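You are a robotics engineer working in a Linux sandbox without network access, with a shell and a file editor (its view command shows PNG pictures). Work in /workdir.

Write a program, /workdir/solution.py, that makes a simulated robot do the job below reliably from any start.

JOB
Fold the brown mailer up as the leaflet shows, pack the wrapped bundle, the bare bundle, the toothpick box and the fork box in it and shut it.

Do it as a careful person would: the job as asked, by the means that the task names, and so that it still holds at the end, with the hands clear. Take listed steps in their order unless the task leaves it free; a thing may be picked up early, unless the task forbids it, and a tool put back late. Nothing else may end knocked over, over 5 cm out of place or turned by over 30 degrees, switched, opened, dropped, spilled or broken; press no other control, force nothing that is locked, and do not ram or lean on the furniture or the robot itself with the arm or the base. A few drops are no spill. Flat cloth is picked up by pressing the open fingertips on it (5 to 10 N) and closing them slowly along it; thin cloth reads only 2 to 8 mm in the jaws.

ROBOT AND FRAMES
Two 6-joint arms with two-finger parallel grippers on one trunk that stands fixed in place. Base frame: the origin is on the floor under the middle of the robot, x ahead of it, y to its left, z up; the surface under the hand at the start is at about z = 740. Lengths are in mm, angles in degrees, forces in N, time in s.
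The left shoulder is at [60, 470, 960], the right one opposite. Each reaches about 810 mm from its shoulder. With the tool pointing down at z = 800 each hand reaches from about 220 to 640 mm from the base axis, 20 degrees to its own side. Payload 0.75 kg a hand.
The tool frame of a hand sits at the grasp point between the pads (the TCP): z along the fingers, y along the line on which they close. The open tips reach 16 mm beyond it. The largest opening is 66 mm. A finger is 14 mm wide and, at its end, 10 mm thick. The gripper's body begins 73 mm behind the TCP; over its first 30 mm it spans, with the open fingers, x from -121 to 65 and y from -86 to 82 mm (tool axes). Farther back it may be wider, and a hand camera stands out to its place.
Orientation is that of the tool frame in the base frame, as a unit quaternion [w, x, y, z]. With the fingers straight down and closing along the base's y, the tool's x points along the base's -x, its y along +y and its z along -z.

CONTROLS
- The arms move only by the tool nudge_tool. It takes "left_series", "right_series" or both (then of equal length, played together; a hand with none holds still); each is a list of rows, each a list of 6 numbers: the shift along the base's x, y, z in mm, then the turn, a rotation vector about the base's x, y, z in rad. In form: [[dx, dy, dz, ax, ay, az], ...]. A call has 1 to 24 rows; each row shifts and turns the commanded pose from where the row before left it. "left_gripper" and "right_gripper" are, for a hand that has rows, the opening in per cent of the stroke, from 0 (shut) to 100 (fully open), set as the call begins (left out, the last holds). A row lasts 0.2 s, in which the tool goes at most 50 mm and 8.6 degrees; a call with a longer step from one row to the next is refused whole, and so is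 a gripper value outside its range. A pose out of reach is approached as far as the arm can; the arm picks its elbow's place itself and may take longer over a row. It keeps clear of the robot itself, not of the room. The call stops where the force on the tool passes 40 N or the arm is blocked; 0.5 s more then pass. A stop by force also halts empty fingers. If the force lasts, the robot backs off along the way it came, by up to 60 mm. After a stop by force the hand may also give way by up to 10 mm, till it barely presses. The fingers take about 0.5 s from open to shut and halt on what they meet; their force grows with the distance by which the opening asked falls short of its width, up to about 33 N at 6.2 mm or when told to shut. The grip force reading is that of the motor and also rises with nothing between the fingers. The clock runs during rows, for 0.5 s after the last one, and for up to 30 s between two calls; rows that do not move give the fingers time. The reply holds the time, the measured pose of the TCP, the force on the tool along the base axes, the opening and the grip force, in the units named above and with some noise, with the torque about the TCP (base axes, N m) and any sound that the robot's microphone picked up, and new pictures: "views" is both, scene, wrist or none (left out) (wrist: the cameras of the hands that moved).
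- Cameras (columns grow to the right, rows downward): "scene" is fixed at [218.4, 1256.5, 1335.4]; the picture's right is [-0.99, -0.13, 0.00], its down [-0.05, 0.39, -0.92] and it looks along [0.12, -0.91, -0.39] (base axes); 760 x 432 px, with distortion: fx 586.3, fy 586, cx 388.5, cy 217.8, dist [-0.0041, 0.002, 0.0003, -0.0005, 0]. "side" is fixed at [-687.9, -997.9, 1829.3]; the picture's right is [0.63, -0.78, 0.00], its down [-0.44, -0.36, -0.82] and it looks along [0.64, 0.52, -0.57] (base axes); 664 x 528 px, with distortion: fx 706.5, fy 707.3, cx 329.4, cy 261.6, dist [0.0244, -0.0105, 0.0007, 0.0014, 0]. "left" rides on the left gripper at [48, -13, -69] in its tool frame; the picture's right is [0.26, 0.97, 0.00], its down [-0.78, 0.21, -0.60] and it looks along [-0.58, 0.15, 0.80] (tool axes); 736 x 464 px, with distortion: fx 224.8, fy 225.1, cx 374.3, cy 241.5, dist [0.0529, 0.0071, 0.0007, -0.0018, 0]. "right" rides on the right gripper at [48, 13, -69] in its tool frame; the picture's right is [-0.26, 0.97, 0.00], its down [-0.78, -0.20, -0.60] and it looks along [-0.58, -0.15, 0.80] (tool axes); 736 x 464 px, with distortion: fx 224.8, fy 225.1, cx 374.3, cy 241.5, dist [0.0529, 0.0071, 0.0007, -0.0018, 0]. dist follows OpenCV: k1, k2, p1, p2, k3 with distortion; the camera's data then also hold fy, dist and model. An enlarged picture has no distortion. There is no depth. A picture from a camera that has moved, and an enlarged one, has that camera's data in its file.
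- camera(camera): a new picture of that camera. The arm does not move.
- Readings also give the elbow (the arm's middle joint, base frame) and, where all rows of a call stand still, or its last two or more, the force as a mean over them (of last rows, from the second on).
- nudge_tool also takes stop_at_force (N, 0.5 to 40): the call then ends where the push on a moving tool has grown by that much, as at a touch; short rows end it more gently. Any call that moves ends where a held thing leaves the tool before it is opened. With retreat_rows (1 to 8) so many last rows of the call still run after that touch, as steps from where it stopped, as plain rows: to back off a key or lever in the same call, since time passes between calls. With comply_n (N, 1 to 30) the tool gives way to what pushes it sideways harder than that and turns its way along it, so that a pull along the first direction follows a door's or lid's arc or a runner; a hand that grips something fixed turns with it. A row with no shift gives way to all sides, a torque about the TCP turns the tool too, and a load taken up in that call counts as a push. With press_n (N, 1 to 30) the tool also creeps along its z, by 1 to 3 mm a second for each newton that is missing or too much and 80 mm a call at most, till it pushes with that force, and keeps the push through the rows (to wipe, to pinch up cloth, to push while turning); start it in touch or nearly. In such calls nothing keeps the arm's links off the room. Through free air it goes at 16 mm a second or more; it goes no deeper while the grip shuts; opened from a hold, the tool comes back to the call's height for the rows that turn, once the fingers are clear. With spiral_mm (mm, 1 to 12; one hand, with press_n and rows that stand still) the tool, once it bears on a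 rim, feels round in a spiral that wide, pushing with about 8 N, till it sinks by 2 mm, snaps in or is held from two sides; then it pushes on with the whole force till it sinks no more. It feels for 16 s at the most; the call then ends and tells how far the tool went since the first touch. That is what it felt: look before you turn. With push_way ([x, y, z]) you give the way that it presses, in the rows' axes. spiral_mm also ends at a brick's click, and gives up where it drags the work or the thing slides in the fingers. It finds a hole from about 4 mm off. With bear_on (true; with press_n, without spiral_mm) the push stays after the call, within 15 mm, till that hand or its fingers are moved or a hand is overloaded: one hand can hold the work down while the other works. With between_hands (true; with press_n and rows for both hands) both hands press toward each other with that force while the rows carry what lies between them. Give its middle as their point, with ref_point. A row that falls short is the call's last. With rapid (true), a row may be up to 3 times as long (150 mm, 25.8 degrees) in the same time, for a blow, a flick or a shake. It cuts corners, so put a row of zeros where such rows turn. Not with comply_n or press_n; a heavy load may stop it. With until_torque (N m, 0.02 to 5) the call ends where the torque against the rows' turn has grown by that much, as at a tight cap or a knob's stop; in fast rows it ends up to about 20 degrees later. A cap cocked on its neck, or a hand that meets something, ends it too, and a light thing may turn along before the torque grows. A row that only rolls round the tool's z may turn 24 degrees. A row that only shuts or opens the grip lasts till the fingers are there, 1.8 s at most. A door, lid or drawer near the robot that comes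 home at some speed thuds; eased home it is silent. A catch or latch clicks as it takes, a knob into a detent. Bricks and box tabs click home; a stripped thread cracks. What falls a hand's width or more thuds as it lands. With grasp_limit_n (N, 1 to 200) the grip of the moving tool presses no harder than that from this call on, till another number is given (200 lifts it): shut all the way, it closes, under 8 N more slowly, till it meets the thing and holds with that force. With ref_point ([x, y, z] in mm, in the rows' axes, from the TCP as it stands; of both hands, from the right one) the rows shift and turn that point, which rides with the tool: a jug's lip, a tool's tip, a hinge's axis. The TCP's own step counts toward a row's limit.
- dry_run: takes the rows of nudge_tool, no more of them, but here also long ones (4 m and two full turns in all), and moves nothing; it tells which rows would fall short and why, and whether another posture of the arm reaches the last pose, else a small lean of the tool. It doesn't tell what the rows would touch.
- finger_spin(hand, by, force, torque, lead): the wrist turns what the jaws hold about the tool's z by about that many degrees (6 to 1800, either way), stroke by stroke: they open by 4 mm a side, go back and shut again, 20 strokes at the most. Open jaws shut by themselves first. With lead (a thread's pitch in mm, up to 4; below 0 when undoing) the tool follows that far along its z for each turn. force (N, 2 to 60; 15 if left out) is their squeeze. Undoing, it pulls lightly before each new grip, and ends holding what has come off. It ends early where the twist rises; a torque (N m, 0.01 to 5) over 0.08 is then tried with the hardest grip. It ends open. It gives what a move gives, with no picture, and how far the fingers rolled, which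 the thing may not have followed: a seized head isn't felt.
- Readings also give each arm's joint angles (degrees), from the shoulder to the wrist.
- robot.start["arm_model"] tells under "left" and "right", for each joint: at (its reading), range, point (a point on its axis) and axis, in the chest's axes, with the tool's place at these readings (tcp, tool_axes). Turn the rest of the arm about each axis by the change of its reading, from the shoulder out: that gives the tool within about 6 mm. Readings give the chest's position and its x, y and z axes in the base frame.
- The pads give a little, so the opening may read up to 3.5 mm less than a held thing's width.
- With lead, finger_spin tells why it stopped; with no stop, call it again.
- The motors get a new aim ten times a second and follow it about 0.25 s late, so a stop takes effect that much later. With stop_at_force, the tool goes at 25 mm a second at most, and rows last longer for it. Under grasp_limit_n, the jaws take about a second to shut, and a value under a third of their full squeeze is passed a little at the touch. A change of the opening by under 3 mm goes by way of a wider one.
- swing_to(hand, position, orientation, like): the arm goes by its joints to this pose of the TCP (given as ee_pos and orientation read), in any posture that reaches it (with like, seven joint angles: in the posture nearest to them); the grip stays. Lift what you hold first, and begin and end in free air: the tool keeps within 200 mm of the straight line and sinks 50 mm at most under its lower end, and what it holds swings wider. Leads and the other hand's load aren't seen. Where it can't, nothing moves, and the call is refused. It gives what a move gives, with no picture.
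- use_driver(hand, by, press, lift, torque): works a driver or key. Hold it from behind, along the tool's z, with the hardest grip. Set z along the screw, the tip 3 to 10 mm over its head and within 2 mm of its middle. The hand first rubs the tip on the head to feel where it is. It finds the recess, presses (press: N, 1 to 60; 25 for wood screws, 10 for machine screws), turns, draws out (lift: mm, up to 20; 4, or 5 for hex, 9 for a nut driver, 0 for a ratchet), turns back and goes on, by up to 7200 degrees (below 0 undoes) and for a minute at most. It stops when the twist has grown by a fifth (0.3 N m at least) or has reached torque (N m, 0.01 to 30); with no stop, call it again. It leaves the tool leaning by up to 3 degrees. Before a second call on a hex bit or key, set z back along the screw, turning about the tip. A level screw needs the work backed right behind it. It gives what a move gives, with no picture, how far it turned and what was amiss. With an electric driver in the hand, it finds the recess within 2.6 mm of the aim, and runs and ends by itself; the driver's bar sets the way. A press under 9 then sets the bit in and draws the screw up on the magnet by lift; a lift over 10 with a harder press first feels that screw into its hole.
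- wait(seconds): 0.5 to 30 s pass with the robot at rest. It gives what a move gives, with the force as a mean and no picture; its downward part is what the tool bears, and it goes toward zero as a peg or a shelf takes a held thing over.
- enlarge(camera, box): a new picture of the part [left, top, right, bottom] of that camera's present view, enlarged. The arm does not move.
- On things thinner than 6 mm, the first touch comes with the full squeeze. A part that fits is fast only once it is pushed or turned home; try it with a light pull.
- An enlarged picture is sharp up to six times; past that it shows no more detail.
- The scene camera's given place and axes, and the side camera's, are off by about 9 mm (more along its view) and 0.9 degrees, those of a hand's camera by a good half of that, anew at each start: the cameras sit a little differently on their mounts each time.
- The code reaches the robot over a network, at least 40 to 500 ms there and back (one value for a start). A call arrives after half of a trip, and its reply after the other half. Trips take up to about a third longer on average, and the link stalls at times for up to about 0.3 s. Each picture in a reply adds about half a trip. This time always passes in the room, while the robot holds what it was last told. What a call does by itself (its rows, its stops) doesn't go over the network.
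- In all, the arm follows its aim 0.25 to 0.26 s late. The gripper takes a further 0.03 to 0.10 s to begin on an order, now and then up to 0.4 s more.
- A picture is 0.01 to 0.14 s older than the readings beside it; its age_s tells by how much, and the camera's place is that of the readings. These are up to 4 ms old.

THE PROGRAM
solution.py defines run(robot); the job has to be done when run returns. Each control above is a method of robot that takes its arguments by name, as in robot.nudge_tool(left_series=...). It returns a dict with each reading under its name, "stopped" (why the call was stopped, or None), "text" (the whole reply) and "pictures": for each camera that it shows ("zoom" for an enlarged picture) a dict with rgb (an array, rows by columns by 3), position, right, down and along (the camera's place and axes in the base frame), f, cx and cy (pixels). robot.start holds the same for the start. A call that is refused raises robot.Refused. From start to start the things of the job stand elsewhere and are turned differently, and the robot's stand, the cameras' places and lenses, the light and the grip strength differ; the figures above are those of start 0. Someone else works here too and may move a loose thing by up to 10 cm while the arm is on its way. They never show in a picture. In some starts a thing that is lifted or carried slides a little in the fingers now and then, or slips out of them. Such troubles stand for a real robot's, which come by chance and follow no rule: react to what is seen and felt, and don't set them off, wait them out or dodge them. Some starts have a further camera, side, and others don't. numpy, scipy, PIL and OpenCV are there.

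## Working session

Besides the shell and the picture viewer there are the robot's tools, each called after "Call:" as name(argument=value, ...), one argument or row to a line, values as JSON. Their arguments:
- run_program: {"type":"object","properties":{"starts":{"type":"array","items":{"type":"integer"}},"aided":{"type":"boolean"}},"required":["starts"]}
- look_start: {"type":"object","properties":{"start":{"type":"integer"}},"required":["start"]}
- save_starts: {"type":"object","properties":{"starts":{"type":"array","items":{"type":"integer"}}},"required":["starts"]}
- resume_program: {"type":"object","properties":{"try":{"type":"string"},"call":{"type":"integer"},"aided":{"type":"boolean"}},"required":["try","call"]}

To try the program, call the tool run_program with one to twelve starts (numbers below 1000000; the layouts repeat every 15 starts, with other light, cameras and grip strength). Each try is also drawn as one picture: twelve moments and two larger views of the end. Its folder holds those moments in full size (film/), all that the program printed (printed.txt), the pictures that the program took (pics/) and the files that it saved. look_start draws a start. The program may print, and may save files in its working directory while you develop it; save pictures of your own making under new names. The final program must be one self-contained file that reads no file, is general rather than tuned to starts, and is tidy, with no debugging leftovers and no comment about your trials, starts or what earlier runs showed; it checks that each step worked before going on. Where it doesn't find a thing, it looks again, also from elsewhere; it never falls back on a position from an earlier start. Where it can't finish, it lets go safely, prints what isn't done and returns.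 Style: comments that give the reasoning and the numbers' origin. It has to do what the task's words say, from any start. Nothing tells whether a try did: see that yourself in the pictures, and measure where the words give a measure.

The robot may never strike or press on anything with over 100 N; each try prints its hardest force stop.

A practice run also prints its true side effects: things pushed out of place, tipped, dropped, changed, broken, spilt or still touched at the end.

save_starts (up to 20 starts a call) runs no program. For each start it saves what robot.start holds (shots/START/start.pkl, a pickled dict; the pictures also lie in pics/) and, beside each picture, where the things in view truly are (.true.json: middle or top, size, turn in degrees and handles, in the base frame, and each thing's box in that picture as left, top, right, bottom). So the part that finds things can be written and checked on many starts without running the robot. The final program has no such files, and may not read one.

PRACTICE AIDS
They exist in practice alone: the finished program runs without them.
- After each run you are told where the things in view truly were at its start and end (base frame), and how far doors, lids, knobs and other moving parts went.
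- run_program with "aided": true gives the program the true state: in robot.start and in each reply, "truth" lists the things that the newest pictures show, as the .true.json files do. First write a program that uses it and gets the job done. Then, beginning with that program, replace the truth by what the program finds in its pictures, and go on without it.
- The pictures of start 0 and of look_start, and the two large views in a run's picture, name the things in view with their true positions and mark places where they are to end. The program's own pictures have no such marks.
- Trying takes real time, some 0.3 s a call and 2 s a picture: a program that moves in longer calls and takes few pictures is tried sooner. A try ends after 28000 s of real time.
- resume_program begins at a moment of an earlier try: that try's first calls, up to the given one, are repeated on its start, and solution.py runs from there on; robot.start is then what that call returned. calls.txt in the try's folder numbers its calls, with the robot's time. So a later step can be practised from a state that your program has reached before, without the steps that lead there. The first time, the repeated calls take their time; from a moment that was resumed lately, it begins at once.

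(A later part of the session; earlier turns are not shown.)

Call:
run_program(
  starts=[367,368,369,370,371,372,373,374,375,376,377,378],
  aided=true,
)

```text
start 367: the program ran to its end; ended at 1419 s after 496 calls; force stops 0; side effects: none; picture: runs/098_start367/film.png
truly, at the start (base frame, mm): brown mailer middle [409.0, 1.0, 741.0], turned -89.0 degrees; wrapped bundle middle [488.0, 278.0, 750.0], turned -105.0 degrees; brown mailer inside top [413.0, 1.0, 743.0], turned -89.0 degrees; bare bundle middle [414.0, -311.0, 750.0], turned -84.0 degrees; toothpick box middle [399.0, 433.0, 750.0], turned -28.0 degrees; fork box middle [406.0, -387.0, 750.0], turned 22.0 degrees; brown mailer left front ear middle [325.0, 158.0, 741.0], turned to -0.0 degrees (shut 90.0, open 0.0); brown mailer left outer wall middle [408.0, 167.0, 741.0], turned to 0.0 degrees (shut 90.0, open 0.0); brown mailer left wall top middle [407.0, 198.0, 741.0], turned to 0.0 degrees (shut 90.0, open 0.0); brown mailer left inner wall middle [407.0, 230.0, 741.0], turned to 0.0 degrees (shut 90.0, open 0.0); brown mailer front wall middle [325.0, 0.0, 741.0], turned to -0.0 degrees (shut 90.0, open 0.0); brown mailer left back ear middle [490.0, 160.0, 741.0], turned to 0.0 degrees (shut 90.0, open 0.0); brown mailer right front ear middle [328.0, -158.0, 741.0], turned to -0.0 degrees (shut 90.0, open 0.0); brown mailer right outer wall middle [411.0, -165.0, 741.0], turned to 0.0 degrees (shut 90.0, open 0.0); brown mailer back wall middle [493.0, 1.0, 741.0], turned to -0.0 degrees (shut 90.0, open 0.0); brown mailer right wall top middle [411.0, -197.0, 741.0], turned to 0.0 degrees (shut 90.0, open 0.0)
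truly, at the end (base frame, mm): brown mailer middle [337.0, 28.0, 741.0], turned -87.0 degrees; wrapped bundle middle [369.0, 29.0, 753.0], turned -177.0 degrees; brown mailer inside top [341.0, 29.0, 743.0], turned -87.0 degrees; bare bundle middle [335.0, 24.0, 753.0], turned 2.0 degrees; toothpick box middle [349.0, 87.0, 773.0], turned -88.0 degrees; fork box middle [355.0, -13.0, 773.0], turned 92.0 degrees; brown mailer left wall top middle [330.0, 162.0, 799.0], turned to 88.7 degrees (shut 90.0, open 0.0); brown mailer right wall top middle [345.0, -106.0, 799.0], turned to 87.3 degrees (shut 90.0, open 0.0); brown mailer left front ear middle [296.0, 160.0, 771.0], turned to 89.4 degrees (shut 90.0, open 0.0); brown mailer right front ear middle [311.0, -108.0, 771.0], turned to 89.4 degrees (shut 90.0, open 0.0); brown mailer left lid wing middle [331.0, 154.0, 775.0], turned to 91.5 degrees (shut 90.0, open 0.0); brown mailer left outer wall middle [330.0, 166.0, 770.0], turned to 89.5 degrees (shut 90.0, open 0.0); brown mailer left inner wall middle [330.0, 159.0, 771.0], turned to 90.6 degrees (shut 90.0, open 0.0); brown mailer right lid wing middle [345.0, -98.0, 775.0], turned to 89.4 degrees (shut 90.0, open 0.0); brown mailer right outer wall middle [345.0, -109.0, 770.0], turned to 89.5 degrees (shut 90.0, open 0.0); brown mailer right inner wall middle [345.0, -102.0, 771.0], turned to 92.0 degrees (shut 90.0, open 0.0)
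truly, parts that move: brown mailer left front ear turns from 90 (shut) to 0 (open) degrees: -0 at the start, -0 to 131.7 on the way, 89.4 at the end; brown mailer left outer wall turns from 90 (shut) to 0 (open) degrees: 0 at the start, 0 to 90.3 on the way, 89.5 at the end; brown mailer left wall top turns from 90 (shut) to 0 (open) degrees: 0 at the start, 0 to 92.5 on the way, 88.7 at the end; brown mailer left inner wall turns from 90 (shut) to 0 (open) degrees: 0 at the start, 0 to 107.6 on the way, 90.6 at the end; brown mailer front wall turns from 90 (shut) to 0 (open) degrees: -0 at the start, -0 to 130.8 on the way, 84 at the end; brown mailer left back ear turns from 90 (shut) to 0 (open) degrees: 0 at the start, -0.7 to 137.9 on the way, 89.4 at the end; brown mailer right front ear turns from 90 (shut) to 0 (open) degrees: -0 at the start, -0 to 132.6 on the way, 89.4 at the end; brown mailer right outer wall turns from 90 (shut) to 0 (open) degrees: 0 at the start, 0 to 91.3 on the way, 89.5 at the end
Done: find the mailer
Done: fold up the front and back wall
Done: fold in the left ears
Done: fold in the right ears
Done: lock the right side wall
Done: lock the left side wall
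Done: press the side walls level
Done: pack the wrapped bundle
Done: pack the bare bundle
Done: pack the toothpick box
Done: pack the fork box
Done: shut the lid

start 368: the program ran to its end; ended at 1650 s after 517 calls; force stops 0; side effects: none; picture: runs/098_start368/film.png
truly, at the start (base frame, mm): brown mailer middle [362.0, 15.0, 741.0], turned -82.0 degrees; wrapped bundle middle [416.0, 317.0, 750.0], turned -105.0 degrees; brown mailer inside top [366.0, 15.0, 743.0], turned -82.0 degrees; bare bundle middle [493.0, -303.0, 750.0], turned -83.0 degrees; toothpick box middle [379.0, 445.0, 750.0], turned 5.0 degrees; fork box middle [455.0, -371.0, 750.0], turned -2.0 degrees; brown mailer right wall top middle [388.0, -181.0, 741.0], turned to 0.0 degrees (shut 90.0, open 0.0); brown mailer right outer wall middle [384.0, -150.0, 741.0], turned to 0.0 degrees (shut 90.0, open 0.0); brown mailer right inner wall middle [393.0, -212.0, 741.0], turned to 0.0 degrees (shut 90.0, open 0.0); brown mailer right front ear middle [301.0, -153.0, 741.0], turned to -0.0 degrees (shut 90.0, open 0.0); brown mailer right back ear middle [465.0, -131.0, 741.0], turned to 0.0 degrees (shut 90.0, open 0.0); brown mailer right lid wing middle [547.0, -108.0, 741.0], turned to 0.0 degrees (shut 90.0, open 0.0); brown mailer left wall top middle [335.0, 211.0, 741.0], turned to 0.0 degrees (shut 90.0, open 0.0); brown mailer left inner wall middle [331.0, 242.0, 741.0], turned to 0.0 degrees (shut 90.0, open 0.0); brown mailer left outer wall middle [339.0, 179.0, 741.0], turned to 0.0 degrees (shut 90.0, open 0.0); brown mailer front wall middle [279.0, 4.0, 741.0], turned to -0.0 degrees (shut 90.0, open 0.0)
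truly, at the end (base frame, mm): brown mailer middle [337.0, 33.0, 741.0], turned -87.0 degrees; wrapped bundle middle [376.0, 33.0, 753.0], turned -178.0 degrees; brown mailer inside top [341.0, 34.0, 743.0], turned -87.0 degrees; bare bundle middle [333.0, 29.0, 753.0], turned 1.0 degrees; toothpick box middle [348.0, 92.0, 773.0], turned -89.0 degrees; fork box middle [353.0, -13.0, 773.0], turned 94.0 degrees; brown mailer left wall top middle [331.0, 168.0, 799.0], turned to 89.8 degrees (shut 90.0, open 0.0); brown mailer right wall top middle [343.0, -101.0, 799.0], turned to 87.0 degrees (shut 90.0, open 0.0); brown mailer left front ear middle [297.0, 166.0, 771.0], turned to 89.4 degrees (shut 90.0, open 0.0); brown mailer right front ear middle [309.0, -102.0, 771.0], turned to 89.4 degrees (shut 90.0, open 0.0); brown mailer left lid wing middle [331.0, 160.0, 775.0], turned to 88.9 degrees (shut 90.0, open 0.0); brown mailer right lid wing middle [343.0, -92.0, 775.0], turned to 90.0 degrees (shut 90.0, open 0.0); brown mailer left outer wall middle [330.0, 171.0, 770.0], turned to 89.5 degrees (shut 90.0, open 0.0); brown mailer left inner wall middle [331.0, 164.0, 771.0], turned to 89.5 degrees (shut 90.0, open 0.0); brown mailer right outer wall middle [343.0, -104.0, 770.0], turned to 89.5 degrees (shut 90.0, open 0.0); brown mailer right inner wall middle [343.0, -97.0, 771.0], turned to 92.3 degrees (shut 90.0, open 0.0)
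truly, parts that move: brown mailer right wall top turns from 90 (shut) to 0 (open) degrees: 0 at the start, 0 to 89.6 on the way, 87 at the end; brown mailer right outer wall turns from 90 (shut) to 0 (open) degrees: 0 at the start, 0 to 91.7 on the way, 89.5 at the end; brown mailer right inner wall turns from 90 (shut) to 0 (open) degrees: 0 at the start, 0 to 110.7 on the way, 92.3 at the end; brown mailer right front ear turns from 90 (shut) to 0 (open) degrees: -0 at the start, -0 to 135.3 on the way, 89.4 at the end; brown mailer right back ear turns from 90 (shut) to 0 (open) degrees: 0 at the start, -0.1 to 140.1 on the way, 89.5 at the end; brown mailer right lid wing turns from 90 (shut) to 0 (open) degrees: 0 at the start, 0 to 150.7 on the way, 90 at the end; brown mailer left wall top turns from 90 (shut) to 0 (open) degrees: 0 at the start, 0 to 92 on the way, 89.8 at the end; brown mailer left inner wall turns from 90 (shut) to 0 (open) degrees: 0 at the start, 0 to 107.5 on the way, 89.5 at the end
Done: find the mailer
Done: fold up the front and back wall
Done: fold in the left ears
Done: fold in the right ears
Done: lock the right side wall
Done: lock the left side wall
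Done: press the side walls level
Done: pack the wrapped bundle
Done: pack the bare bundle
Done: pack the toothpick box
Done: pack the fork box
Done: shut the lid

start 369: the program ran to its end; ended at 1611 s after 492 calls; force stops 0; side effects: none; picture: runs/098_start369/film.png
truly, at the start (base frame, mm): brown mailer middle [370.0, 33.0, 741.0], turned -100.0 degrees; wrapped bundle middle [472.0, 348.0, 750.0], turned -86.0 degrees; brown mailer inside top [374.0, 32.0, 743.0], turned -100.0 degrees; bare bundle middle [412.0, -275.0, 750.0], turned -78.0 degrees; toothpick box middle [310.0, 455.0, 750.0], turned -4.0 degrees; fork box middle [390.0, -369.0, 750.0], turned -3.0 degrees; brown mailer left inner wall middle [410.0, 258.0, 741.0], turned to 0.0 degrees (shut 90.0, open 0.0); brown mailer left wall top middle [405.0, 228.0, 741.0], turned to 0.0 degrees (shut 90.0, open 0.0); brown mailer left outer wall middle [399.0, 196.0, 741.0], turned to 0.0 degrees (shut 90.0, open 0.0); brown mailer left back ear middle [479.0, 174.0, 741.0], turned to 0.0 degrees (shut 90.0, open 0.0); brown mailer left front ear middle [317.0, 203.0, 741.0], turned to -0.0 degrees (shut 90.0, open 0.0); brown mailer right front ear middle [261.0, -109.0, 741.0], turned to -0.0 degrees (shut 90.0, open 0.0); brown mailer left lid wing middle [561.0, 148.0, 741.0], turned to 0.0 degrees (shut 90.0, open 0.0); brown mailer right outer wall middle [341.0, -131.0, 741.0], turned to 0.0 degrees (shut 90.0, open 0.0); brown mailer right wall top middle [336.0, -162.0, 741.0], turned to 0.0 degrees (shut 90.0, open 0.0); brown mailer front wall middle [288.0, 47.0, 741.0], turned to -0.0 degrees (shut 90.0, open 0.0)
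truly, at the end (base frame, mm): brown mailer middle [347.0, 27.0, 741.0], turned -89.0 degrees; wrapped bundle middle [383.0, 26.0, 753.0], turned -180.0 degrees; bare bundle middle [346.0, 22.0, 753.0], turned 0.0 degrees; toothpick box middle [358.0, 86.0, 773.0], turned -87.0 degrees; fork box middle [362.0, -18.0, 773.0], turned 91.0 degrees; brown mailer left wall top middle [345.0, 162.0, 799.0], turned to 90.2 degrees (shut 90.0, open 0.0); brown mailer right wall top middle [349.0, -107.0, 799.0], turned to 87.8 degrees (shut 90.0, open 0.0); brown mailer left front ear middle [311.0, 161.0, 771.0], turned to 89.4 degrees (shut 90.0, open 0.0); brown mailer right front ear middle [315.0, -107.0, 771.0], turned to 89.4 degrees (shut 90.0, open 0.0); brown mailer left lid wing middle [345.0, 152.0, 775.0], turned to 93.0 degrees (shut 90.0, open 0.0); brown mailer right lid wing middle [349.0, -99.0, 775.0], turned to 88.9 degrees (shut 90.0, open 0.0); brown mailer left outer wall middle [345.0, 165.0, 770.0], turned to 89.5 degrees (shut 90.0, open 0.0); brown mailer left inner wall middle [345.0, 158.0, 770.0], turned to 89.1 degrees (shut 90.0, open 0.0); brown mailer right outer wall middle [349.0, -110.0, 770.0], turned to 89.5 degrees (shut 90.0, open 0.0); brown mailer right inner wall middle [349.0, -103.0, 771.0], turned to 91.4 degrees (shut 90.0, open 0.0); brown mailer left back ear middle [375.0, 162.0, 768.0], turned to 89.5 degrees (shut 90.0, open 0.0)
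truly, parts that move: brown mailer left inner wall turns from 90 (shut) to 0 (open) degrees: 0 at the start, 0 to 108.4 on the way, 89.1 at the end; brown mailer left wall top turns from 90 (shut) to 0 (open) degrees: 0 at the start, 0 to 92.6 on the way, 90.2 at the end; brown mailer left outer wall turns from 90 (shut) to 0 (open) degrees: 0 at the start, 0 to 89.9 on the way, 89.5 at the end; brown mailer left back ear turns from 90 (shut) to 0 (open) degrees: 0 at the start, -0.1 to 134.5 on the way, 89.5 at the end; brown mailer left front ear turns from 90 (shut) to 0 (open) degrees: -0 at the start, -0 to 129.9 on the way, 89.4 at the end; brown mailer right front ear turns from 90 (shut) to 0 (open) degrees: -0 at the start, -0 to 136.2 on the way, 89.4 at the end; brown mailer left lid wing turns from 90 (shut) to 0 (open) degrees: 0 at the start, 0 to 156.1 on the way, 93 at the end; brown mailer right outer wall turns from 90 (shut) to 0 (open) degrees: 0 at the start, 0 to 90.7 on the way, 89.5 at the end
Done: find the mailer
Done: fold up the front and back wall
Done: fold in the left ears
Done: fold in the right ears
Done: lock the right side wall
Done: lock the left side wall
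Done: press the side walls level
Done: pack the wrapped bundle
Done: pack the bare bundle
Done: pack the toothpick box
Done: pack the fork box
Done: shut the lid

start 370: the program ran to its end; ended at 1438 s after 491 calls; force stops 0; side effects: none; picture: runs/098_start370/film.png
truly, at the start (base frame, mm): brown mailer middle [389.0, 60.0, 741.0], turned -104.0 degrees; wrapped bundle middle [438.0, 356.0, 750.0], turned -86.0 degrees; brown mailer inside top [393.0, 59.0, 743.0], turned -104.0 degrees; bare bundle middle [535.0, -312.0, 750.0], turned -96.0 degrees; toothpick box middle [331.0, 457.0, 750.0], turned -25.0 degrees; fork box middle [341.0, -411.0, 750.0], turned 4.0 degrees; brown mailer right wall top middle [343.0, -132.0, 741.0], turned to 0.0 degrees (shut 90.0, open 0.0); brown mailer right outer wall middle [350.0, -101.0, 741.0], turned to 0.0 degrees (shut 90.0, open 0.0); brown mailer right inner wall middle [335.0, -162.0, 741.0], turned to 0.0 degrees (shut 90.0, open 0.0); brown mailer right front ear middle [271.0, -74.0, 741.0], turned to -0.0 degrees (shut 90.0, open 0.0); brown mailer right back ear middle [432.0, -113.0, 741.0], turned to 0.0 degrees (shut 90.0, open 0.0); brown mailer left front ear middle [345.0, 234.0, 741.0], turned to -0.0 degrees (shut 90.0, open 0.0); brown mailer left outer wall middle [428.0, 222.0, 741.0], turned to 0.0 degrees (shut 90.0, open 0.0); brown mailer left wall top middle [435.0, 253.0, 741.0], turned to 0.0 degrees (shut 90.0, open 0.0); brown mailer left inner wall middle [442.0, 283.0, 741.0], turned to 0.0 degrees (shut 90.0, open 0.0); brown mailer right lid wing middle [517.0, -122.0, 741.0], turned to 0.0 degrees (shut 90.0, open 0.0)
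truly, at the end (base frame, mm): brown mailer middle [346.0, 29.0, 741.0], turned -86.0 degrees; wrapped bundle middle [382.0, 27.0, 753.0], turned -176.0 degrees; brown mailer inside top [350.0, 30.0, 743.0], turned -86.0 degrees; bare bundle middle [346.0, 24.0, 753.0], turned 3.0 degrees; toothpick box middle [359.0, 87.0, 773.0], turned -86.0 degrees; fork box middle [368.0, -12.0, 773.0], turned 93.0 degrees; brown mailer left wall top middle [338.0, 163.0, 799.0], turned to 89.5 degrees (shut 90.0, open 0.0); brown mailer right wall top middle [355.0, -105.0, 799.0], turned to 87.8 degrees (shut 90.0, open 0.0); brown mailer left front ear middle [304.0, 161.0, 771.0], turned to 89.4 degrees (shut 90.0, open 0.0); brown mailer right front ear middle [321.0, -107.0, 771.0], turned to 89.4 degrees (shut 90.0, open 0.0); brown mailer left lid wing middle [339.0, 155.0, 775.0], turned to 91.3 degrees (shut 90.0, open 0.0); brown mailer right lid wing middle [355.0, -97.0, 775.0], turned to 88.9 degrees (shut 90.0, open 0.0); brown mailer left outer wall middle [337.0, 167.0, 770.0], turned to 89.5 degrees (shut 90.0, open 0.0); brown mailer left inner wall middle [338.0, 159.0, 771.0], turned to 89.8 degrees (shut 90.0, open 0.0); brown mailer right outer wall middle [355.0, -108.0, 770.0], turned to 89.5 degrees (shut 90.0, open 0.0); brown mailer right inner wall middle [354.0, -101.0, 771.0], turned to 91.4 degrees (shut 90.0, open 0.0)
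truly, parts that move: brown mailer right wall top turns from 90 (shut) to 0 (open) degrees: 0 at the start, 0 to 90 on the way, 87.8 at the end; brown mailer right outer wall turns from 90 (shut) to 0 (open) degrees: 0 at the start, 0 to 90.4 on the way, 89.5 at the end; brown mailer right inner wall turns from 90 (shut) to 0 (open) degrees: 0 at the start, 0 to 111.5 on the way, 91.4 at the end; brown mailer right front ear turns from 90 (shut) to 0 (open) degrees: -0 at the start, -0 to 133.2 on the way, 89.4 at the end; brown mailer right back ear turns from 90 (shut) to 0 (open) degrees: 0 at the start, -0.1 to 140.1 on the way, 89.5 at the end; brown mailer left front ear turns from 90 (shut) to 0 (open) degrees: -0 at the start, -0 to 134.8 on the way, 89.4 at the end; brown mailer left outer wall turns from 90 (shut) to 0 (open) degrees: 0 at the start, 0 to 90.4 on the way, 89.5 at the end; brown mailer left wall top turns from 90 (shut) to 0 (open) degrees: 0 at the start, 0 to 92.9 on the way, 89.5 at the end
Done: find the mailer
Done: fold up the front and back wall
Done: fold in the left ears
Done: fold in the right ears
Done: lock the right side wall
Done: lock the left side wall
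Done: press the side walls level
Done: pack the wrapped bundle
Done: pack the bare bundle
Done: pack the toothpick box
Done: pack the fork box
Done: shut the lid

start 371: the program ran to its end; ended at 1358 s after 472 calls; force stops 0; side effects: none; picture: runs/098_start371/film.png
truly, at the start (base frame, mm): brown mailer middle [375.0, 36.0, 741.0], turned -88.0 degrees; wrapped bundle middle [442.0, 320.0, 750.0], turned -114.0 degrees; brown mailer inside top [379.0, 37.0, 743.0], turned -88.0 degrees; bare bundle middle [519.0, -213.0, 750.0], turned -70.0 degrees; toothpick box middle [456.0, 453.0, 750.0], turned -21.0 degrees; fork box middle [508.0, -319.0, 750.0], turned -12.0 degrees; brown mailer left outer wall middle [369.0, 202.0, 741.0], turned to 0.0 degrees (shut 90.0, open 0.0); brown mailer left wall top middle [368.0, 234.0, 741.0], turned to 0.0 degrees (shut 90.0, open 0.0); brown mailer left inner wall middle [367.0, 265.0, 741.0], turned to 0.0 degrees (shut 90.0, open 0.0); brown mailer left back ear middle [452.0, 198.0, 741.0], turned to 0.0 degrees (shut 90.0, open 0.0); brown mailer left front ear middle [287.0, 192.0, 741.0], turned to -0.0 degrees (shut 90.0, open 0.0); brown mailer right front ear middle [298.0, -125.0, 741.0], turned to -0.0 degrees (shut 90.0, open 0.0); brown mailer front wall middle [291.0, 33.0, 741.0], turned to -0.0 degrees (shut 90.0, open 0.0); brown mailer right outer wall middle [381.0, -129.0, 741.0], turned to 0.0 degrees (shut 90.0, open 0.0); brown mailer right wall top middle [383.0, -161.0, 741.0], turned to 0.0 degrees (shut 90.0, open 0.0); brown mailer left lid wing middle [537.0, 189.0, 741.0], turned to 0.0 degrees (shut 90.0, open 0.0)
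truly, at the end (base frame, mm): brown mailer middle [348.0, 32.0, 741.0], turned -87.0 degrees; wrapped bundle middle [388.0, 32.0, 753.0], turned -177.0 degrees; brown mailer inside top [352.0, 32.0, 743.0], turned -87.0 degrees; bare bundle middle [345.0, 31.0, 753.0], turned 1.0 degrees; toothpick box middle [362.0, 92.0, 773.0], turned -88.0 degrees; fork box middle [367.0, -12.0, 773.0], turned 92.0 degrees; brown mailer left wall top middle [342.0, 166.0, 799.0], turned to 89.4 degrees (shut 90.0, open 0.0); brown mailer right wall top middle [355.0, -102.0, 799.0], turned to 88.0 degrees (shut 90.0, open 0.0); brown mailer left front ear middle [308.0, 164.0, 771.0], turned to 89.4 degrees (shut 90.0, open 0.0); brown mailer right front ear middle [321.0, -104.0, 771.0], turned to 89.4 degrees (shut 90.0, open 0.0); brown mailer left lid wing middle [343.0, 158.0, 775.0], turned to 89.1 degrees (shut 90.0, open 0.0); brown mailer left outer wall middle [342.0, 169.0, 770.0], turned to 89.5 degrees (shut 90.0, open 0.0); brown mailer right lid wing middle [355.0, -94.0, 775.0], turned to 88.9 degrees (shut 90.0, open 0.0); brown mailer left inner wall middle [342.0, 162.0, 771.0], turned to 89.9 degrees (shut 90.0, open 0.0); brown mailer right outer wall middle [355.0, -105.0, 770.0], turned to 89.5 degrees (shut 90.0, open 0.0); brown mailer right inner wall middle [355.0, -98.0, 771.0], turned to 91.2 degrees (shut 90.0, open 0.0)
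truly, parts that move: brown mailer left outer wall turns from 90 (shut) to 0 (open) degrees: 0 at the start, 0 to 90 on the way, 89.5 at the end; brown mailer left wall top turns from 90 (shut) to 0 (open) degrees: 0 at the start, 0 to 91.8 on the way, 89.4 at the end; brown mailer left inner wall turns from 90 (shut) to 0 (open) degrees: 0 at the start, 0 to 108.2 on the way, 89.9 at the end; brown mailer left back ear turns from 90 (shut) to 0 (open) degrees: 0 at the start, 0 to 136.9 on the way, 89.5 at the end; brown mailer left front ear turns from 90 (shut) to 0 (open) degrees: -0 at the start, -0 to 131.6 on the way, 89.4 at the end; brown mailer right front ear turns from 90 (shut) to 0 (open) degrees: -0 at the start, -0 to 133.3 on the way, 89.4 at the end; brown mailer front wall turns from 90 (shut) to 0 (open) degrees: -0 at the start, -0 to 130.8 on the way, 84 at the end; brown mailer right outer wall turns from 90 (shut) to 0 (open) degrees: 0 at the start, 0 to 90.4 on the way, 89.5 at the end
Done: find the mailer
Done: fold up the front and back wall
Done: fold in the left ears
Done: fold in the right ears
Done: lock the right side wall
Done: lock the left side wall
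Done: press the side walls level
Done: pack the wrapped bundle
Done: pack the bare bundle
Done: pack the toothpick box
Done: pack the fork box
Done: shut the lid

start 372: the program ran to its end; ended at 1493 s after 461 calls; force stops 0; side effects: none; picture: runs/098_start372/film.png
truly, at the start (base frame, mm): brown mailer middle [355.0, 32.0, 741.0], turned -105.0 degrees; wrapped bundle middle [401.0, 352.0, 750.0], turned -95.0 degrees; brown mailer inside top [358.0, 31.0, 743.0], turned -105.0 degrees; bare bundle middle [521.0, -320.0, 750.0], turned -86.0 degrees; toothpick box middle [345.0, 469.0, 750.0], turned -34.0 degrees; fork box middle [434.0, -434.0, 750.0], turned -26.0 degrees; brown mailer left front ear middle [317.0, 207.0, 741.0], turned to -0.0 degrees (shut 90.0, open 0.0); brown mailer left outer wall middle [398.0, 192.0, 741.0], turned to 0.0 degrees (shut 90.0, open 0.0); brown mailer right outer wall middle [311.0, -128.0, 741.0], turned to 0.0 degrees (shut 90.0, open 0.0); brown mailer right wall top middle [303.0, -159.0, 741.0], turned to 0.0 degrees (shut 90.0, open 0.0); brown mailer front wall middle [274.0, 54.0, 741.0], turned to -0.0 degrees (shut 90.0, open 0.0); brown mailer left wall top middle [407.0, 223.0, 741.0], turned to 0.0 degrees (shut 90.0, open 0.0); brown mailer right back ear middle [393.0, -142.0, 741.0], turned to 0.0 degrees (shut 90.0, open 0.0); brown mailer right inner wall middle [294.0, -189.0, 741.0], turned to 0.0 degrees (shut 90.0, open 0.0); brown mailer left inner wall middle [415.0, 253.0, 741.0], turned to 0.0 degrees (shut 90.0, open 0.0); brown mailer right front ear middle [233.0, -99.0, 741.0], turned to -0.0 degrees (shut 90.0, open 0.0)
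truly, at the end (base frame, mm): brown mailer middle [343.0, 38.0, 741.0], turned -87.0 degrees; wrapped bundle middle [379.0, 38.0, 753.0], turned -178.0 degrees; brown mailer inside top [347.0, 38.0, 743.0], turned -87.0 degrees; bare bundle middle [342.0, 34.0, 753.0], turned 2.0 degrees; toothpick box middle [357.0, 99.0, 773.0], turned -88.0 degrees; fork box middle [358.0, -4.0, 773.0], turned 92.0 degrees; brown mailer left wall top middle [336.0, 172.0, 799.0], turned to 89.9 degrees (shut 90.0, open 0.0); brown mailer right wall top middle [349.0, -96.0, 799.0], turned to 87.5 degrees (shut 90.0, open 0.0); brown mailer left front ear middle [302.0, 170.0, 771.0], turned to 89.4 degrees (shut 90.0, open 0.0); brown mailer right front ear middle [315.0, -98.0, 771.0], turned to 89.4 degrees (shut 90.0, open 0.0); brown mailer left lid wing middle [337.0, 164.0, 775.0], turned to 88.9 degrees (shut 90.0, open 0.0); brown mailer left outer wall middle [336.0, 175.0, 770.0], turned to 89.5 degrees (shut 90.0, open 0.0); brown mailer left inner wall middle [336.0, 168.0, 771.0], turned to 89.4 degrees (shut 90.0, open 0.0); brown mailer right lid wing middle [349.0, -88.0, 775.0], turned to 91.1 degrees (shut 90.0, open 0.0); brown mailer right outer wall middle [349.0, -100.0, 770.0], turned to 89.5 degrees (shut 90.0, open 0.0); brown mailer right inner wall middle [349.0, -93.0, 771.0], turned to 91.8 degrees (shut 90.0, open 0.0)
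truly, parts that move: brown mailer left front ear turns from 90 (shut) to 0 (open) degrees: -0 at the start, -0 to 132.9 on the way, 89.4 at the end; brown mailer left outer wall turns from 90 (shut) to 0 (open) degrees: 0 at the start, 0 to 89.7 on the way, 89.5 at the end; brown mailer right outer wall turns from 90 (shut) to 0 (open) degrees: 0 at the start, 0 to 91.9 on the way, 89.5 at the end; brown mailer right wall top turns from 90 (shut) to 0 (open) degrees: 0 at the start, -0.1 to 89.2 on the way, 87.5 at the end; brown mailer front wall turns from 90 (shut) to 0 (open) degrees: -0 at the start, -0 to 130.4 on the way, 84.1 at the end; brown mailer left wall top turns from 90 (shut) to 0 (open) degrees: 0 at the start, -0.1 to 91.7 on the way, 89.9 at the end; brown mailer right back ear turns from 90 (shut) to 0 (open) degrees: 0 at the start, -0.1 to 139.8 on the way, 89.5 at the end; brown mailer right inner wall turns from 90 (shut) to 0 (open) degrees: 0 at the start, -0.1 to 110.7 on the way, 91.8 at the end
Done: find the mailer
Done: fold up the front and back wall
Done: fold in the left ears
Done: fold in the right ears
Done: lock the right side wall
Done: lock the left side wall
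Done: press the side walls level
Done: pack the wrapped bundle
Done: pack the bare bundle
Done: pack the toothpick box
Done: pack the fork box
Done: shut the lid

start 373: the program ran to its end; ended at 1504 s after 463 calls; force stops 0; side effects: none; picture: runs/098_start373/film.png
truly, at the start (base frame, mm): brown mailer middle [372.0, -4.0, 741.0], turned -95.0 degrees; wrapped bundle middle [518.0, 333.0, 750.0], turned -109.0 degrees; brown mailer inside top [376.0, -4.0, 743.0], turned -95.0 degrees; bare bundle middle [397.0, -315.0, 750.0], turned -86.0 degrees; toothpick box middle [442.0, 469.0, 750.0], turned 22.0 degrees; fork box middle [456.0, -373.0, 750.0], turned 1.0 degrees; brown mailer left front ear middle [303.0, 161.0, 741.0], turned to -0.0 degrees (shut 90.0, open 0.0); brown mailer left outer wall middle [386.0, 162.0, 741.0], turned to 0.0 degrees (shut 90.0, open 0.0); brown mailer left wall top middle [389.0, 193.0, 741.0], turned to 0.0 degrees (shut 90.0, open 0.0); brown mailer right outer wall middle [358.0, -169.0, 741.0], turned to 0.0 degrees (shut 90.0, open 0.0); brown mailer left inner wall middle [391.0, 224.0, 741.0], turned to 0.0 degrees (shut 90.0, open 0.0); brown mailer right front ear middle [276.0, -155.0, 741.0], turned to -0.0 degrees (shut 90.0, open 0.0); brown mailer right wall top middle [356.0, -201.0, 741.0], turned to 0.0 degrees (shut 90.0, open 0.0); brown mailer right inner wall middle [353.0, -232.0, 741.0], turned to 0.0 degrees (shut 90.0, open 0.0); brown mailer right back ear middle [441.0, -169.0, 741.0], turned to 0.0 degrees (shut 90.0, open 0.0); brown mailer left back ear middle [468.0, 147.0, 741.0], turned to 0.0 degrees (shut 90.0, open 0.0)
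truly, at the end (base frame, mm): brown mailer middle [345.0, 33.0, 741.0], turned -85.0 degrees; wrapped bundle middle [385.0, 35.0, 753.0], turned -175.0 degrees; brown mailer inside top [349.0, 33.0, 743.0], turned -85.0 degrees; bare bundle middle [343.0, 31.0, 753.0], turned 4.0 degrees; fork box middle [365.0, -8.0, 773.0], turned 94.0 degrees; brown mailer left wall top middle [334.0, 167.0, 799.0], turned to 88.7 degrees (shut 90.0, open 0.0); brown mailer right wall top middle [356.0, -101.0, 799.0], turned to 88.4 degrees (shut 90.0, open 0.0); brown mailer left front ear middle [300.0, 164.0, 771.0], turned to 89.4 degrees (shut 90.0, open 0.0); brown mailer right front ear middle [322.0, -104.0, 771.0], turned to 89.4 degrees (shut 90.0, open 0.0); brown mailer left lid wing middle [335.0, 159.0, 775.0], turned to 88.9 degrees (shut 90.0, open 0.0); brown mailer right lid wing middle [356.0, -93.0, 775.0], turned to 88.9 degrees (shut 90.0, open 0.0); brown mailer left outer wall middle [334.0, 170.0, 770.0], turned to 89.5 degrees (shut 90.0, open 0.0); brown mailer left inner wall middle [334.0, 163.0, 771.0], turned to 90.6 degrees (shut 90.0, open 0.0); brown mailer right outer wall middle [356.0, -104.0, 770.0], turned to 89.5 degrees (shut 90.0, open 0.0); brown mailer right inner wall middle [356.0, -97.0, 771.0], turned to 90.9 degrees (shut 90.0, open 0.0); brown mailer left back ear middle [364.0, 169.0, 768.0], turned to 89.5 degrees (shut 90.0, open 0.0)
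truly, parts that move: brown mailer left front ear turns from 90 (shut) to 0 (open) degrees: -0 at the start, -0 to 130.3 on the way, 89.4 at the end; brown mailer left outer wall turns from 90 (shut) to 0 (open) degrees: 0 at the start, 0 to 90.3 on the way, 89.5 at the end; brown mailer left wall top turns from 90 (shut) to 0 (open) degrees: 0 at the start, 0 to 91.7 on the way, 88.7 at the end; brown mailer right outer wall turns from 90 (shut) to 0 (open) degrees: 0 at the start, 0 to 90.4 on the way, 89.5 at the end; brown mailer left inner wall turns from 90 (shut) to 0 (open) degrees: 0 at the start, 0 to 109.2 on the way, 90.6 at the end; brown mailer right front ear turns from 90 (shut) to 0 (open) degrees: -0 at the start, -0 to 133.9 on the way, 89.4 at the end; brown mailer right wall top turns from 90 (shut) to 0 (open) degrees: 0 at the start, 0 to 89.9 on the way, 88.4 at the end; brown mailer right inner wall turns from 90 (shut) to 0 (open) degrees: 0 at the start, 0 to 109.9 on the way, 90.9 at the end
Done: find the mailer
Done: fold up the front and back wall
Done: fold in the left ears
Done: fold in the right ears
Done: lock the right side wall
Done: lock the left side wall
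Done: press the side walls level
Done: pack the wrapped bundle
Done: pack the bare bundle
Done: pack the toothpick box
Done: pack the fork box
Done: shut the lid

start 374: the program ran to its end; ended at 1478 s after 477 calls; force stops 0; side effects: none; picture: runs/098_start374/film.png
truly, at the start (base frame, mm): brown mailer middle [355.0, 4.0, 741.0], turned -96.0 degrees; wrapped bundle middle [426.0, 353.0, 750.0], turned -83.0 degrees; brown mailer inside top [359.0, 3.0, 743.0], turned -96.0 degrees; bare bundle middle [498.0, -296.0, 750.0], turned -77.0 degrees; toothpick box middle [376.0, 447.0, 750.0], turned 6.0 degrees; fork box middle [335.0, -407.0, 750.0], turned 6.0 degrees; brown mailer right outer wall middle [337.0, -161.0, 741.0], turned to 0.0 degrees (shut 90.0, open 0.0); brown mailer right wall top middle [334.0, -193.0, 741.0], turned to 0.0 degrees (shut 90.0, open 0.0); brown mailer left wall top middle [376.0, 201.0, 741.0], turned to 0.0 degrees (shut 90.0, open 0.0); brown mailer left outer wall middle [373.0, 169.0, 741.0], turned to 0.0 degrees (shut 90.0, open 0.0); brown mailer right front ear middle [256.0, -145.0, 741.0], turned to -0.0 degrees (shut 90.0, open 0.0); brown mailer left inner wall middle [379.0, 232.0, 741.0], turned to 0.0 degrees (shut 90.0, open 0.0); brown mailer right inner wall middle [330.0, -224.0, 741.0], turned to 0.0 degrees (shut 90.0, open 0.0); brown mailer right back ear middle [420.0, -162.0, 741.0], turned to 0.0 degrees (shut 90.0, open 0.0); brown mailer left front ear middle [290.0, 170.0, 741.0], turned to -0.0 degrees (shut 90.0, open 0.0); brown mailer left back ear middle [454.0, 152.0, 741.0], turned to 0.0 degrees (shut 90.0, open 0.0)
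truly, at the end (base frame, mm): brown mailer middle [341.0, 35.0, 741.0], turned -88.0 degrees; wrapped bundle middle [377.0, 37.0, 753.0], turned -176.0 degrees; brown mailer inside top [345.0, 35.0, 743.0], turned -88.0 degrees; bare bundle middle [340.0, 32.0, 753.0], turned 0.0 degrees; toothpick box middle [353.0, 96.0, 773.0], turned -88.0 degrees; fork box middle [358.0, -7.0, 773.0], turned 92.0 degrees; brown mailer left wall top middle [337.0, 169.0, 799.0], turned to 89.6 degrees (shut 90.0, open 0.0); brown mailer right wall top middle [345.0, -100.0, 799.0], turned to 88.3 degrees (shut 90.0, open 0.0); brown mailer left front ear middle [303.0, 168.0, 771.0], turned to 89.4 degrees (shut 90.0, open 0.0); brown mailer right front ear middle [311.0, -101.0, 771.0], turned to 89.4 degrees (shut 90.0, open 0.0); brown mailer left lid wing middle [337.0, 161.0, 775.0], turned to 88.9 degrees (shut 90.0, open 0.0); brown mailer right lid wing middle [345.0, -90.0, 775.0], turned to 93.3 degrees (shut 90.0, open 0.0); brown mailer left outer wall middle [337.0, 172.0, 770.0], turned to 89.5 degrees (shut 90.0, open 0.0); brown mailer left inner wall middle [337.0, 165.0, 771.0], turned to 89.7 degrees (shut 90.0, open 0.0); brown mailer right outer wall middle [345.0, -103.0, 770.0], turned to 89.5 degrees (shut 90.0, open 0.0); brown mailer right inner wall middle [345.0, -96.0, 771.0], turned to 91.0 degrees (shut 90.0, open 0.0)
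truly, parts that move: brown mailer right outer wall turns from 90 (shut) to 0 (open) degrees: 0 at the start, 0 to 92.3 on the way, 89.5 at the end; brown mailer right wall top turns from 90 (shut) to 0 (open) degrees: 0 at the start, 0 to 89.9 on the way, 88.3 at the end; brown mailer left wall top turns from 90 (shut) to 0 (open) degrees: 0 at the start, 0 to 92.7 on the way, 89.6 at the end; brown mailer left outer wall turns from 90 (shut) to 0 (open) degrees: 0 at the start, 0 to 90.3 on the way, 89.5 at the end; brown mailer right front ear turns from 90 (shut) to 0 (open) degrees: -0 at the start, -0 to 136.5 on the way, 89.4 at the end; brown mailer left inner wall turns from 90 (shut) to 0 (open) degrees: 0 at the start, 0 to 108.9 on the way, 89.7 at the end; brown mailer right inner wall turns from 90 (shut) to 0 (open) degrees: 0 at the start, 0 to 111.7 on the way, 91 at the end; brown mailer right back ear turns from 90 (shut) to 0 (open) degrees: 0 at the start, -0.1 to 141.1 on the way, 89.5 at the end
Done: find the mailer
Done: fold up the front and back wall
Done: fold in the left ears
Done: fold in the right ears
Done: lock the right side wall
Done: lock the left side wall
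Done: press the side walls level
Done: pack the wrapped bundle
Done: pack the bare bundle
Done: pack the toothpick box
Done: pack the fork box
Done: shut the lid

start 375: the program ran to its end; ended at 1537 s after 499 calls; force stops 0; side effects: none; picture: runs/098_start375/film.png
truly, at the start (base frame, mm): brown mailer middle [378.0, 29.0, 741.0], turned -99.0 degrees; wrapped bundle middle [467.0, 352.0, 750.0], turned -87.0 degrees; brown mailer inside top [382.0, 28.0, 743.0], turned -99.0 degrees; bare bundle middle [467.0, -279.0, 750.0], turned -101.0 degrees; toothpick box middle [389.0, 453.0, 750.0], turned 21.0 degrees; fork box middle [321.0, -402.0, 750.0], turned -8.0 degrees; brown mailer left outer wall middle [404.0, 193.0, 741.0], turned to 0.0 degrees (shut 90.0, open 0.0); brown mailer left wall top middle [409.0, 224.0, 741.0], turned to 0.0 degrees (shut 90.0, open 0.0); brown mailer left inner wall middle [414.0, 255.0, 741.0], turned to 0.0 degrees (shut 90.0, open 0.0); brown mailer left front ear middle [321.0, 198.0, 741.0], turned to -0.0 degrees (shut 90.0, open 0.0); brown mailer left back ear middle [484.0, 172.0, 741.0], turned to 0.0 degrees (shut 90.0, open 0.0); brown mailer right outer wall middle [352.0, -135.0, 741.0], turned to 0.0 degrees (shut 90.0, open 0.0); brown mailer left lid wing middle [566.0, 147.0, 741.0], turned to 0.0 degrees (shut 90.0, open 0.0); brown mailer right wall top middle [347.0, -167.0, 741.0], turned to 0.0 degrees (shut 90.0, open 0.0); brown mailer front wall middle [295.0, 42.0, 741.0], turned to -0.0 degrees (shut 90.0, open 0.0); brown mailer right front ear middle [271.0, -115.0, 741.0], turned to -0.0 degrees (shut 90.0, open 0.0)
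truly, at the end (base frame, mm): brown mailer middle [334.0, 32.0, 741.0], turned -85.0 degrees; wrapped bundle middle [370.0, 36.0, 753.0], turned -176.0 degrees; brown mailer inside top [338.0, 33.0, 743.0], turned -85.0 degrees; bare bundle middle [333.0, 26.0, 753.0], turned 4.0 degrees; toothpick box middle [346.0, 96.0, 773.0], turned -85.0 degrees; fork box middle [356.0, -9.0, 773.0], turned 95.0 degrees; brown mailer left wall top middle [322.0, 166.0, 799.0], turned to 90.1 degrees (shut 90.0, open 0.0); brown mailer right wall top middle [347.0, -101.0, 799.0], turned to 88.4 degrees (shut 90.0, open 0.0); brown mailer left front ear middle [288.0, 163.0, 771.0], turned to 89.4 degrees (shut 90.0, open 0.0); brown mailer right front ear middle [313.0, -104.0, 771.0], turned to 89.4 degrees (shut 90.0, open 0.0); brown mailer left lid wing middle [323.0, 156.0, 775.0], turned to 94.7 degrees (shut 90.0, open 0.0); brown mailer left outer wall middle [321.0, 169.0, 770.0], turned to 89.5 degrees (shut 90.0, open 0.0); brown mailer right lid wing middle [346.0, -93.0, 775.0], turned to 88.9 degrees (shut 90.0, open 0.0); brown mailer left inner wall middle [322.0, 162.0, 771.0], turned to 89.2 degrees (shut 90.0, open 0.0); brown mailer right outer wall middle [347.0, -105.0, 770.0], turned to 89.5 degrees (shut 90.0, open 0.0); brown mailer right inner wall middle [346.0, -98.0, 771.0], turned to 90.9 degrees (shut 90.0, open 0.0)
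truly, parts that move: brown mailer left outer wall turns from 90 (shut) to 0 (open) degrees: 0 at the start, 0 to 89.6 on the way, 89.5 at the end; brown mailer left wall top turns from 90 (shut) to 0 (open) degrees: 0 at the start, 0 to 92.3 on the way, 90.1 at the end; brown mailer left inner wall turns from 90 (shut) to 0 (open) degrees: 0 at the start, 0 to 106.8 on the way, 89.2 at the end; brown mailer left front ear turns from 90 (shut) to 0 (open) degrees: -0 at the start, -0 to 129 on the way, 89.4 at the end; brown mailer left back ear turns from 90 (shut) to 0 (open) degrees: 0 at the start, -0.8 to 135 on the way, 89.4 at the end; brown mailer right outer wall turns from 90 (shut) to 0 (open) degrees: 0 at the start, 0 to 90.7 on the way, 89.5 at the end; brown mailer left lid wing turns from 90 (shut) to 0 (open) degrees: 0 at the start, 0 to 158.4 on the way, 94.7 at the end; brown mailer right wall top turns from 90 (shut) to 0 (open) degrees: 0 at the start, 0 to 90.2 on the way, 88.4 at the end
Done: find the mailer
Done: fold up the front and back wall
Done: fold in the left ears
Done: fold in the right ears
Done: lock the right side wall
Done: lock the left side wall
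Done: press the side walls level
Done: pack the wrapped bundle
Done: pack the bare bundle
Done: pack the toothpick box
Done: pack the fork box
Done: shut the lid

start 376: the program ran to its end; ended at 1512 s after 482 calls; force stops 0; side effects: none; picture: runs/098_start376/film.png
truly, at the start (base frame, mm): brown mailer middle [376.0, 35.0, 741.0], turned -90.0 degrees; wrapped bundle middle [386.0, 353.0, 750.0], turned -100.0 degrees; brown mailer inside top [380.0, 35.0, 743.0], turned -90.0 degrees; bare bundle middle [456.0, -249.0, 750.0], turned -67.0 degrees; toothpick box middle [459.0, 463.0, 750.0], turned -8.0 degrees; fork box middle [357.0, -410.0, 750.0], turned -32.0 degrees; brown mailer left inner wall middle [377.0, 264.0, 741.0], turned to 0.0 degrees (shut 90.0, open 0.0); brown mailer left back ear middle [459.0, 193.0, 741.0], turned to 0.0 degrees (shut 90.0, open 0.0); brown mailer left wall top middle [377.0, 233.0, 741.0], turned to 0.0 degrees (shut 90.0, open 0.0); brown mailer left outer wall middle [376.0, 201.0, 741.0], turned to 0.0 degrees (shut 90.0, open 0.0); brown mailer left lid wing middle [544.0, 181.0, 741.0], turned to 0.0 degrees (shut 90.0, open 0.0); brown mailer left front ear middle [294.0, 194.0, 741.0], turned to -0.0 degrees (shut 90.0, open 0.0); brown mailer right outer wall middle [375.0, -131.0, 741.0], turned to 0.0 degrees (shut 90.0, open 0.0); brown mailer right front ear middle [292.0, -123.0, 741.0], turned to -0.0 degrees (shut 90.0, open 0.0); brown mailer right wall top middle [374.0, -163.0, 741.0], turned to 0.0 degrees (shut 90.0, open 0.0); brown mailer right inner wall middle [374.0, -194.0, 741.0], turned to 0.0 degrees (shut 90.0, open 0.0)
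truly, at the end (base frame, mm): brown mailer middle [351.0, 40.0, 741.0], turned -88.0 degrees; wrapped bundle middle [390.0, 39.0, 753.0], turned -178.0 degrees; brown mailer inside top [355.0, 40.0, 743.0], turned -88.0 degrees; bare bundle middle [348.0, 36.0, 753.0], turned 0.0 degrees; toothpick box middle [365.0, 99.0, 773.0], turned -89.0 degrees; fork box middle [369.0, -2.0, 773.0], turned 92.0 degrees; brown mailer right wall top middle [356.0, -94.0, 799.0], turned to 87.3 degrees (shut 90.0, open 0.0); brown mailer left wall top middle [346.0, 174.0, 799.0], turned to 87.6 degrees (shut 90.0, open 0.0); brown mailer right front ear middle [322.0, -95.0, 771.0], turned to 89.4 degrees (shut 90.0, open 0.0); brown mailer left front ear middle [312.0, 173.0, 771.0], turned to 89.4 degrees (shut 90.0, open 0.0); brown mailer right lid wing middle [356.0, -86.0, 775.0], turned to 88.9 degrees (shut 90.0, open 0.0); brown mailer left lid wing middle [346.0, 166.0, 775.0], turned to 89.6 degrees (shut 90.0, open 0.0); brown mailer right outer wall middle [356.0, -97.0, 770.0], turned to 89.5 degrees (shut 90.0, open 0.0); brown mailer right inner wall middle [356.0, -90.0, 771.0], turned to 92.0 degrees (shut 90.0, open 0.0); brown mailer left outer wall middle [345.0, 178.0, 770.0], turned to 89.5 degrees (shut 90.0, open 0.0); brown mailer left inner wall middle [346.0, 171.0, 771.0], turned to 91.7 degrees (shut 90.0, open 0.0)
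truly, parts that move: brown mailer left inner wall turns from 90 (shut) to 0 (open) degrees: 0 at the start, 0 to 108.9 on the way, 91.7 at the end; brown mailer left back ear turns from 90 (shut) to 0 (open) degrees: 0 at the start, 0 to 136.5 on the way, 89.4 at the end; brown mailer left wall top turns from 90 (shut) to 0 (open) degrees: 0 at the start, 0 to 92.2 on the way, 87.6 at the end; brown mailer left outer wall turns from 90 (shut) to 0 (open) degrees: 0 at the start, 0 to 90.2 on the way, 89.5 at the end; brown mailer left lid wing turns from 90 (shut) to 0 (open) degrees: 0 at the start, 0 to 150.3 on the way, 89.6 at the end; brown mailer left front ear turns from 90 (shut) to 0 (open) degrees: -0 at the start, -0 to 131.2 on the way, 89.4 at the end; brown mailer right outer wall turns from 90 (shut) to 0 (open) degrees: 0 at the start, 0 to 91.4 on the way, 89.5 at the end; brown mailer right front ear turns from 90 (shut) to 0 (open) degrees: -0 at the start, -0 to 134.8 on the way, 89.4 at the end
Done: find the mailer
Done: fold up the front and back wall
Done: fold in the left ears
Done: fold in the right ears
Done: lock the right side wall
Done: lock the left side wall
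Done: press the side walls level
Done: pack the wrapped bundle
Done: pack the bare bundle
Done: pack the toothpick box
Done: pack the fork box
Done: shut the lid

start 377: the program ran to its end; ended at 1362 s after 465 calls; force stops 0; side effects: none; picture: runs/098_start377/film.png
truly, at the start (base frame, mm): brown mailer middle [400.0, 6.0, 741.0], turned -95.0 degrees; wrapped bundle middle [418.0, 308.0, 750.0], turned -85.0 degrees; brown mailer inside top [404.0, 6.0, 743.0], turned -95.0 degrees; bare bundle middle [540.0, -281.0, 750.0], turned -113.0 degrees; toothpick box middle [492.0, 436.0, 750.0], turned -27.0 degrees; fork box middle [337.0, -375.0, 750.0], turned -34.0 degrees; brown mailer left front ear middle [330.0, 171.0, 741.0], turned to -0.0 degrees (shut 90.0, open 0.0); brown mailer left outer wall middle [413.0, 172.0, 741.0], turned to 0.0 degrees (shut 90.0, open 0.0); brown mailer left wall top middle [416.0, 204.0, 741.0], turned to 0.0 degrees (shut 90.0, open 0.0); brown mailer right front ear middle [304.0, -145.0, 741.0], turned to -0.0 degrees (shut 90.0, open 0.0); brown mailer left inner wall middle [419.0, 235.0, 741.0], turned to 0.0 degrees (shut 90.0, open 0.0); brown mailer right outer wall middle [386.0, -159.0, 741.0], turned to 0.0 degrees (shut 90.0, open 0.0); brown mailer right wall top middle [383.0, -191.0, 741.0], turned to 0.0 degrees (shut 90.0, open 0.0); brown mailer front wall middle [316.0, 13.0, 741.0], turned to -0.0 degrees (shut 90.0, open 0.0); brown mailer right inner wall middle [381.0, -222.0, 741.0], turned to 0.0 degrees (shut 90.0, open 0.0); brown mailer left back ear middle [495.0, 157.0, 741.0], turned to 0.0 degrees (shut 90.0, open 0.0)
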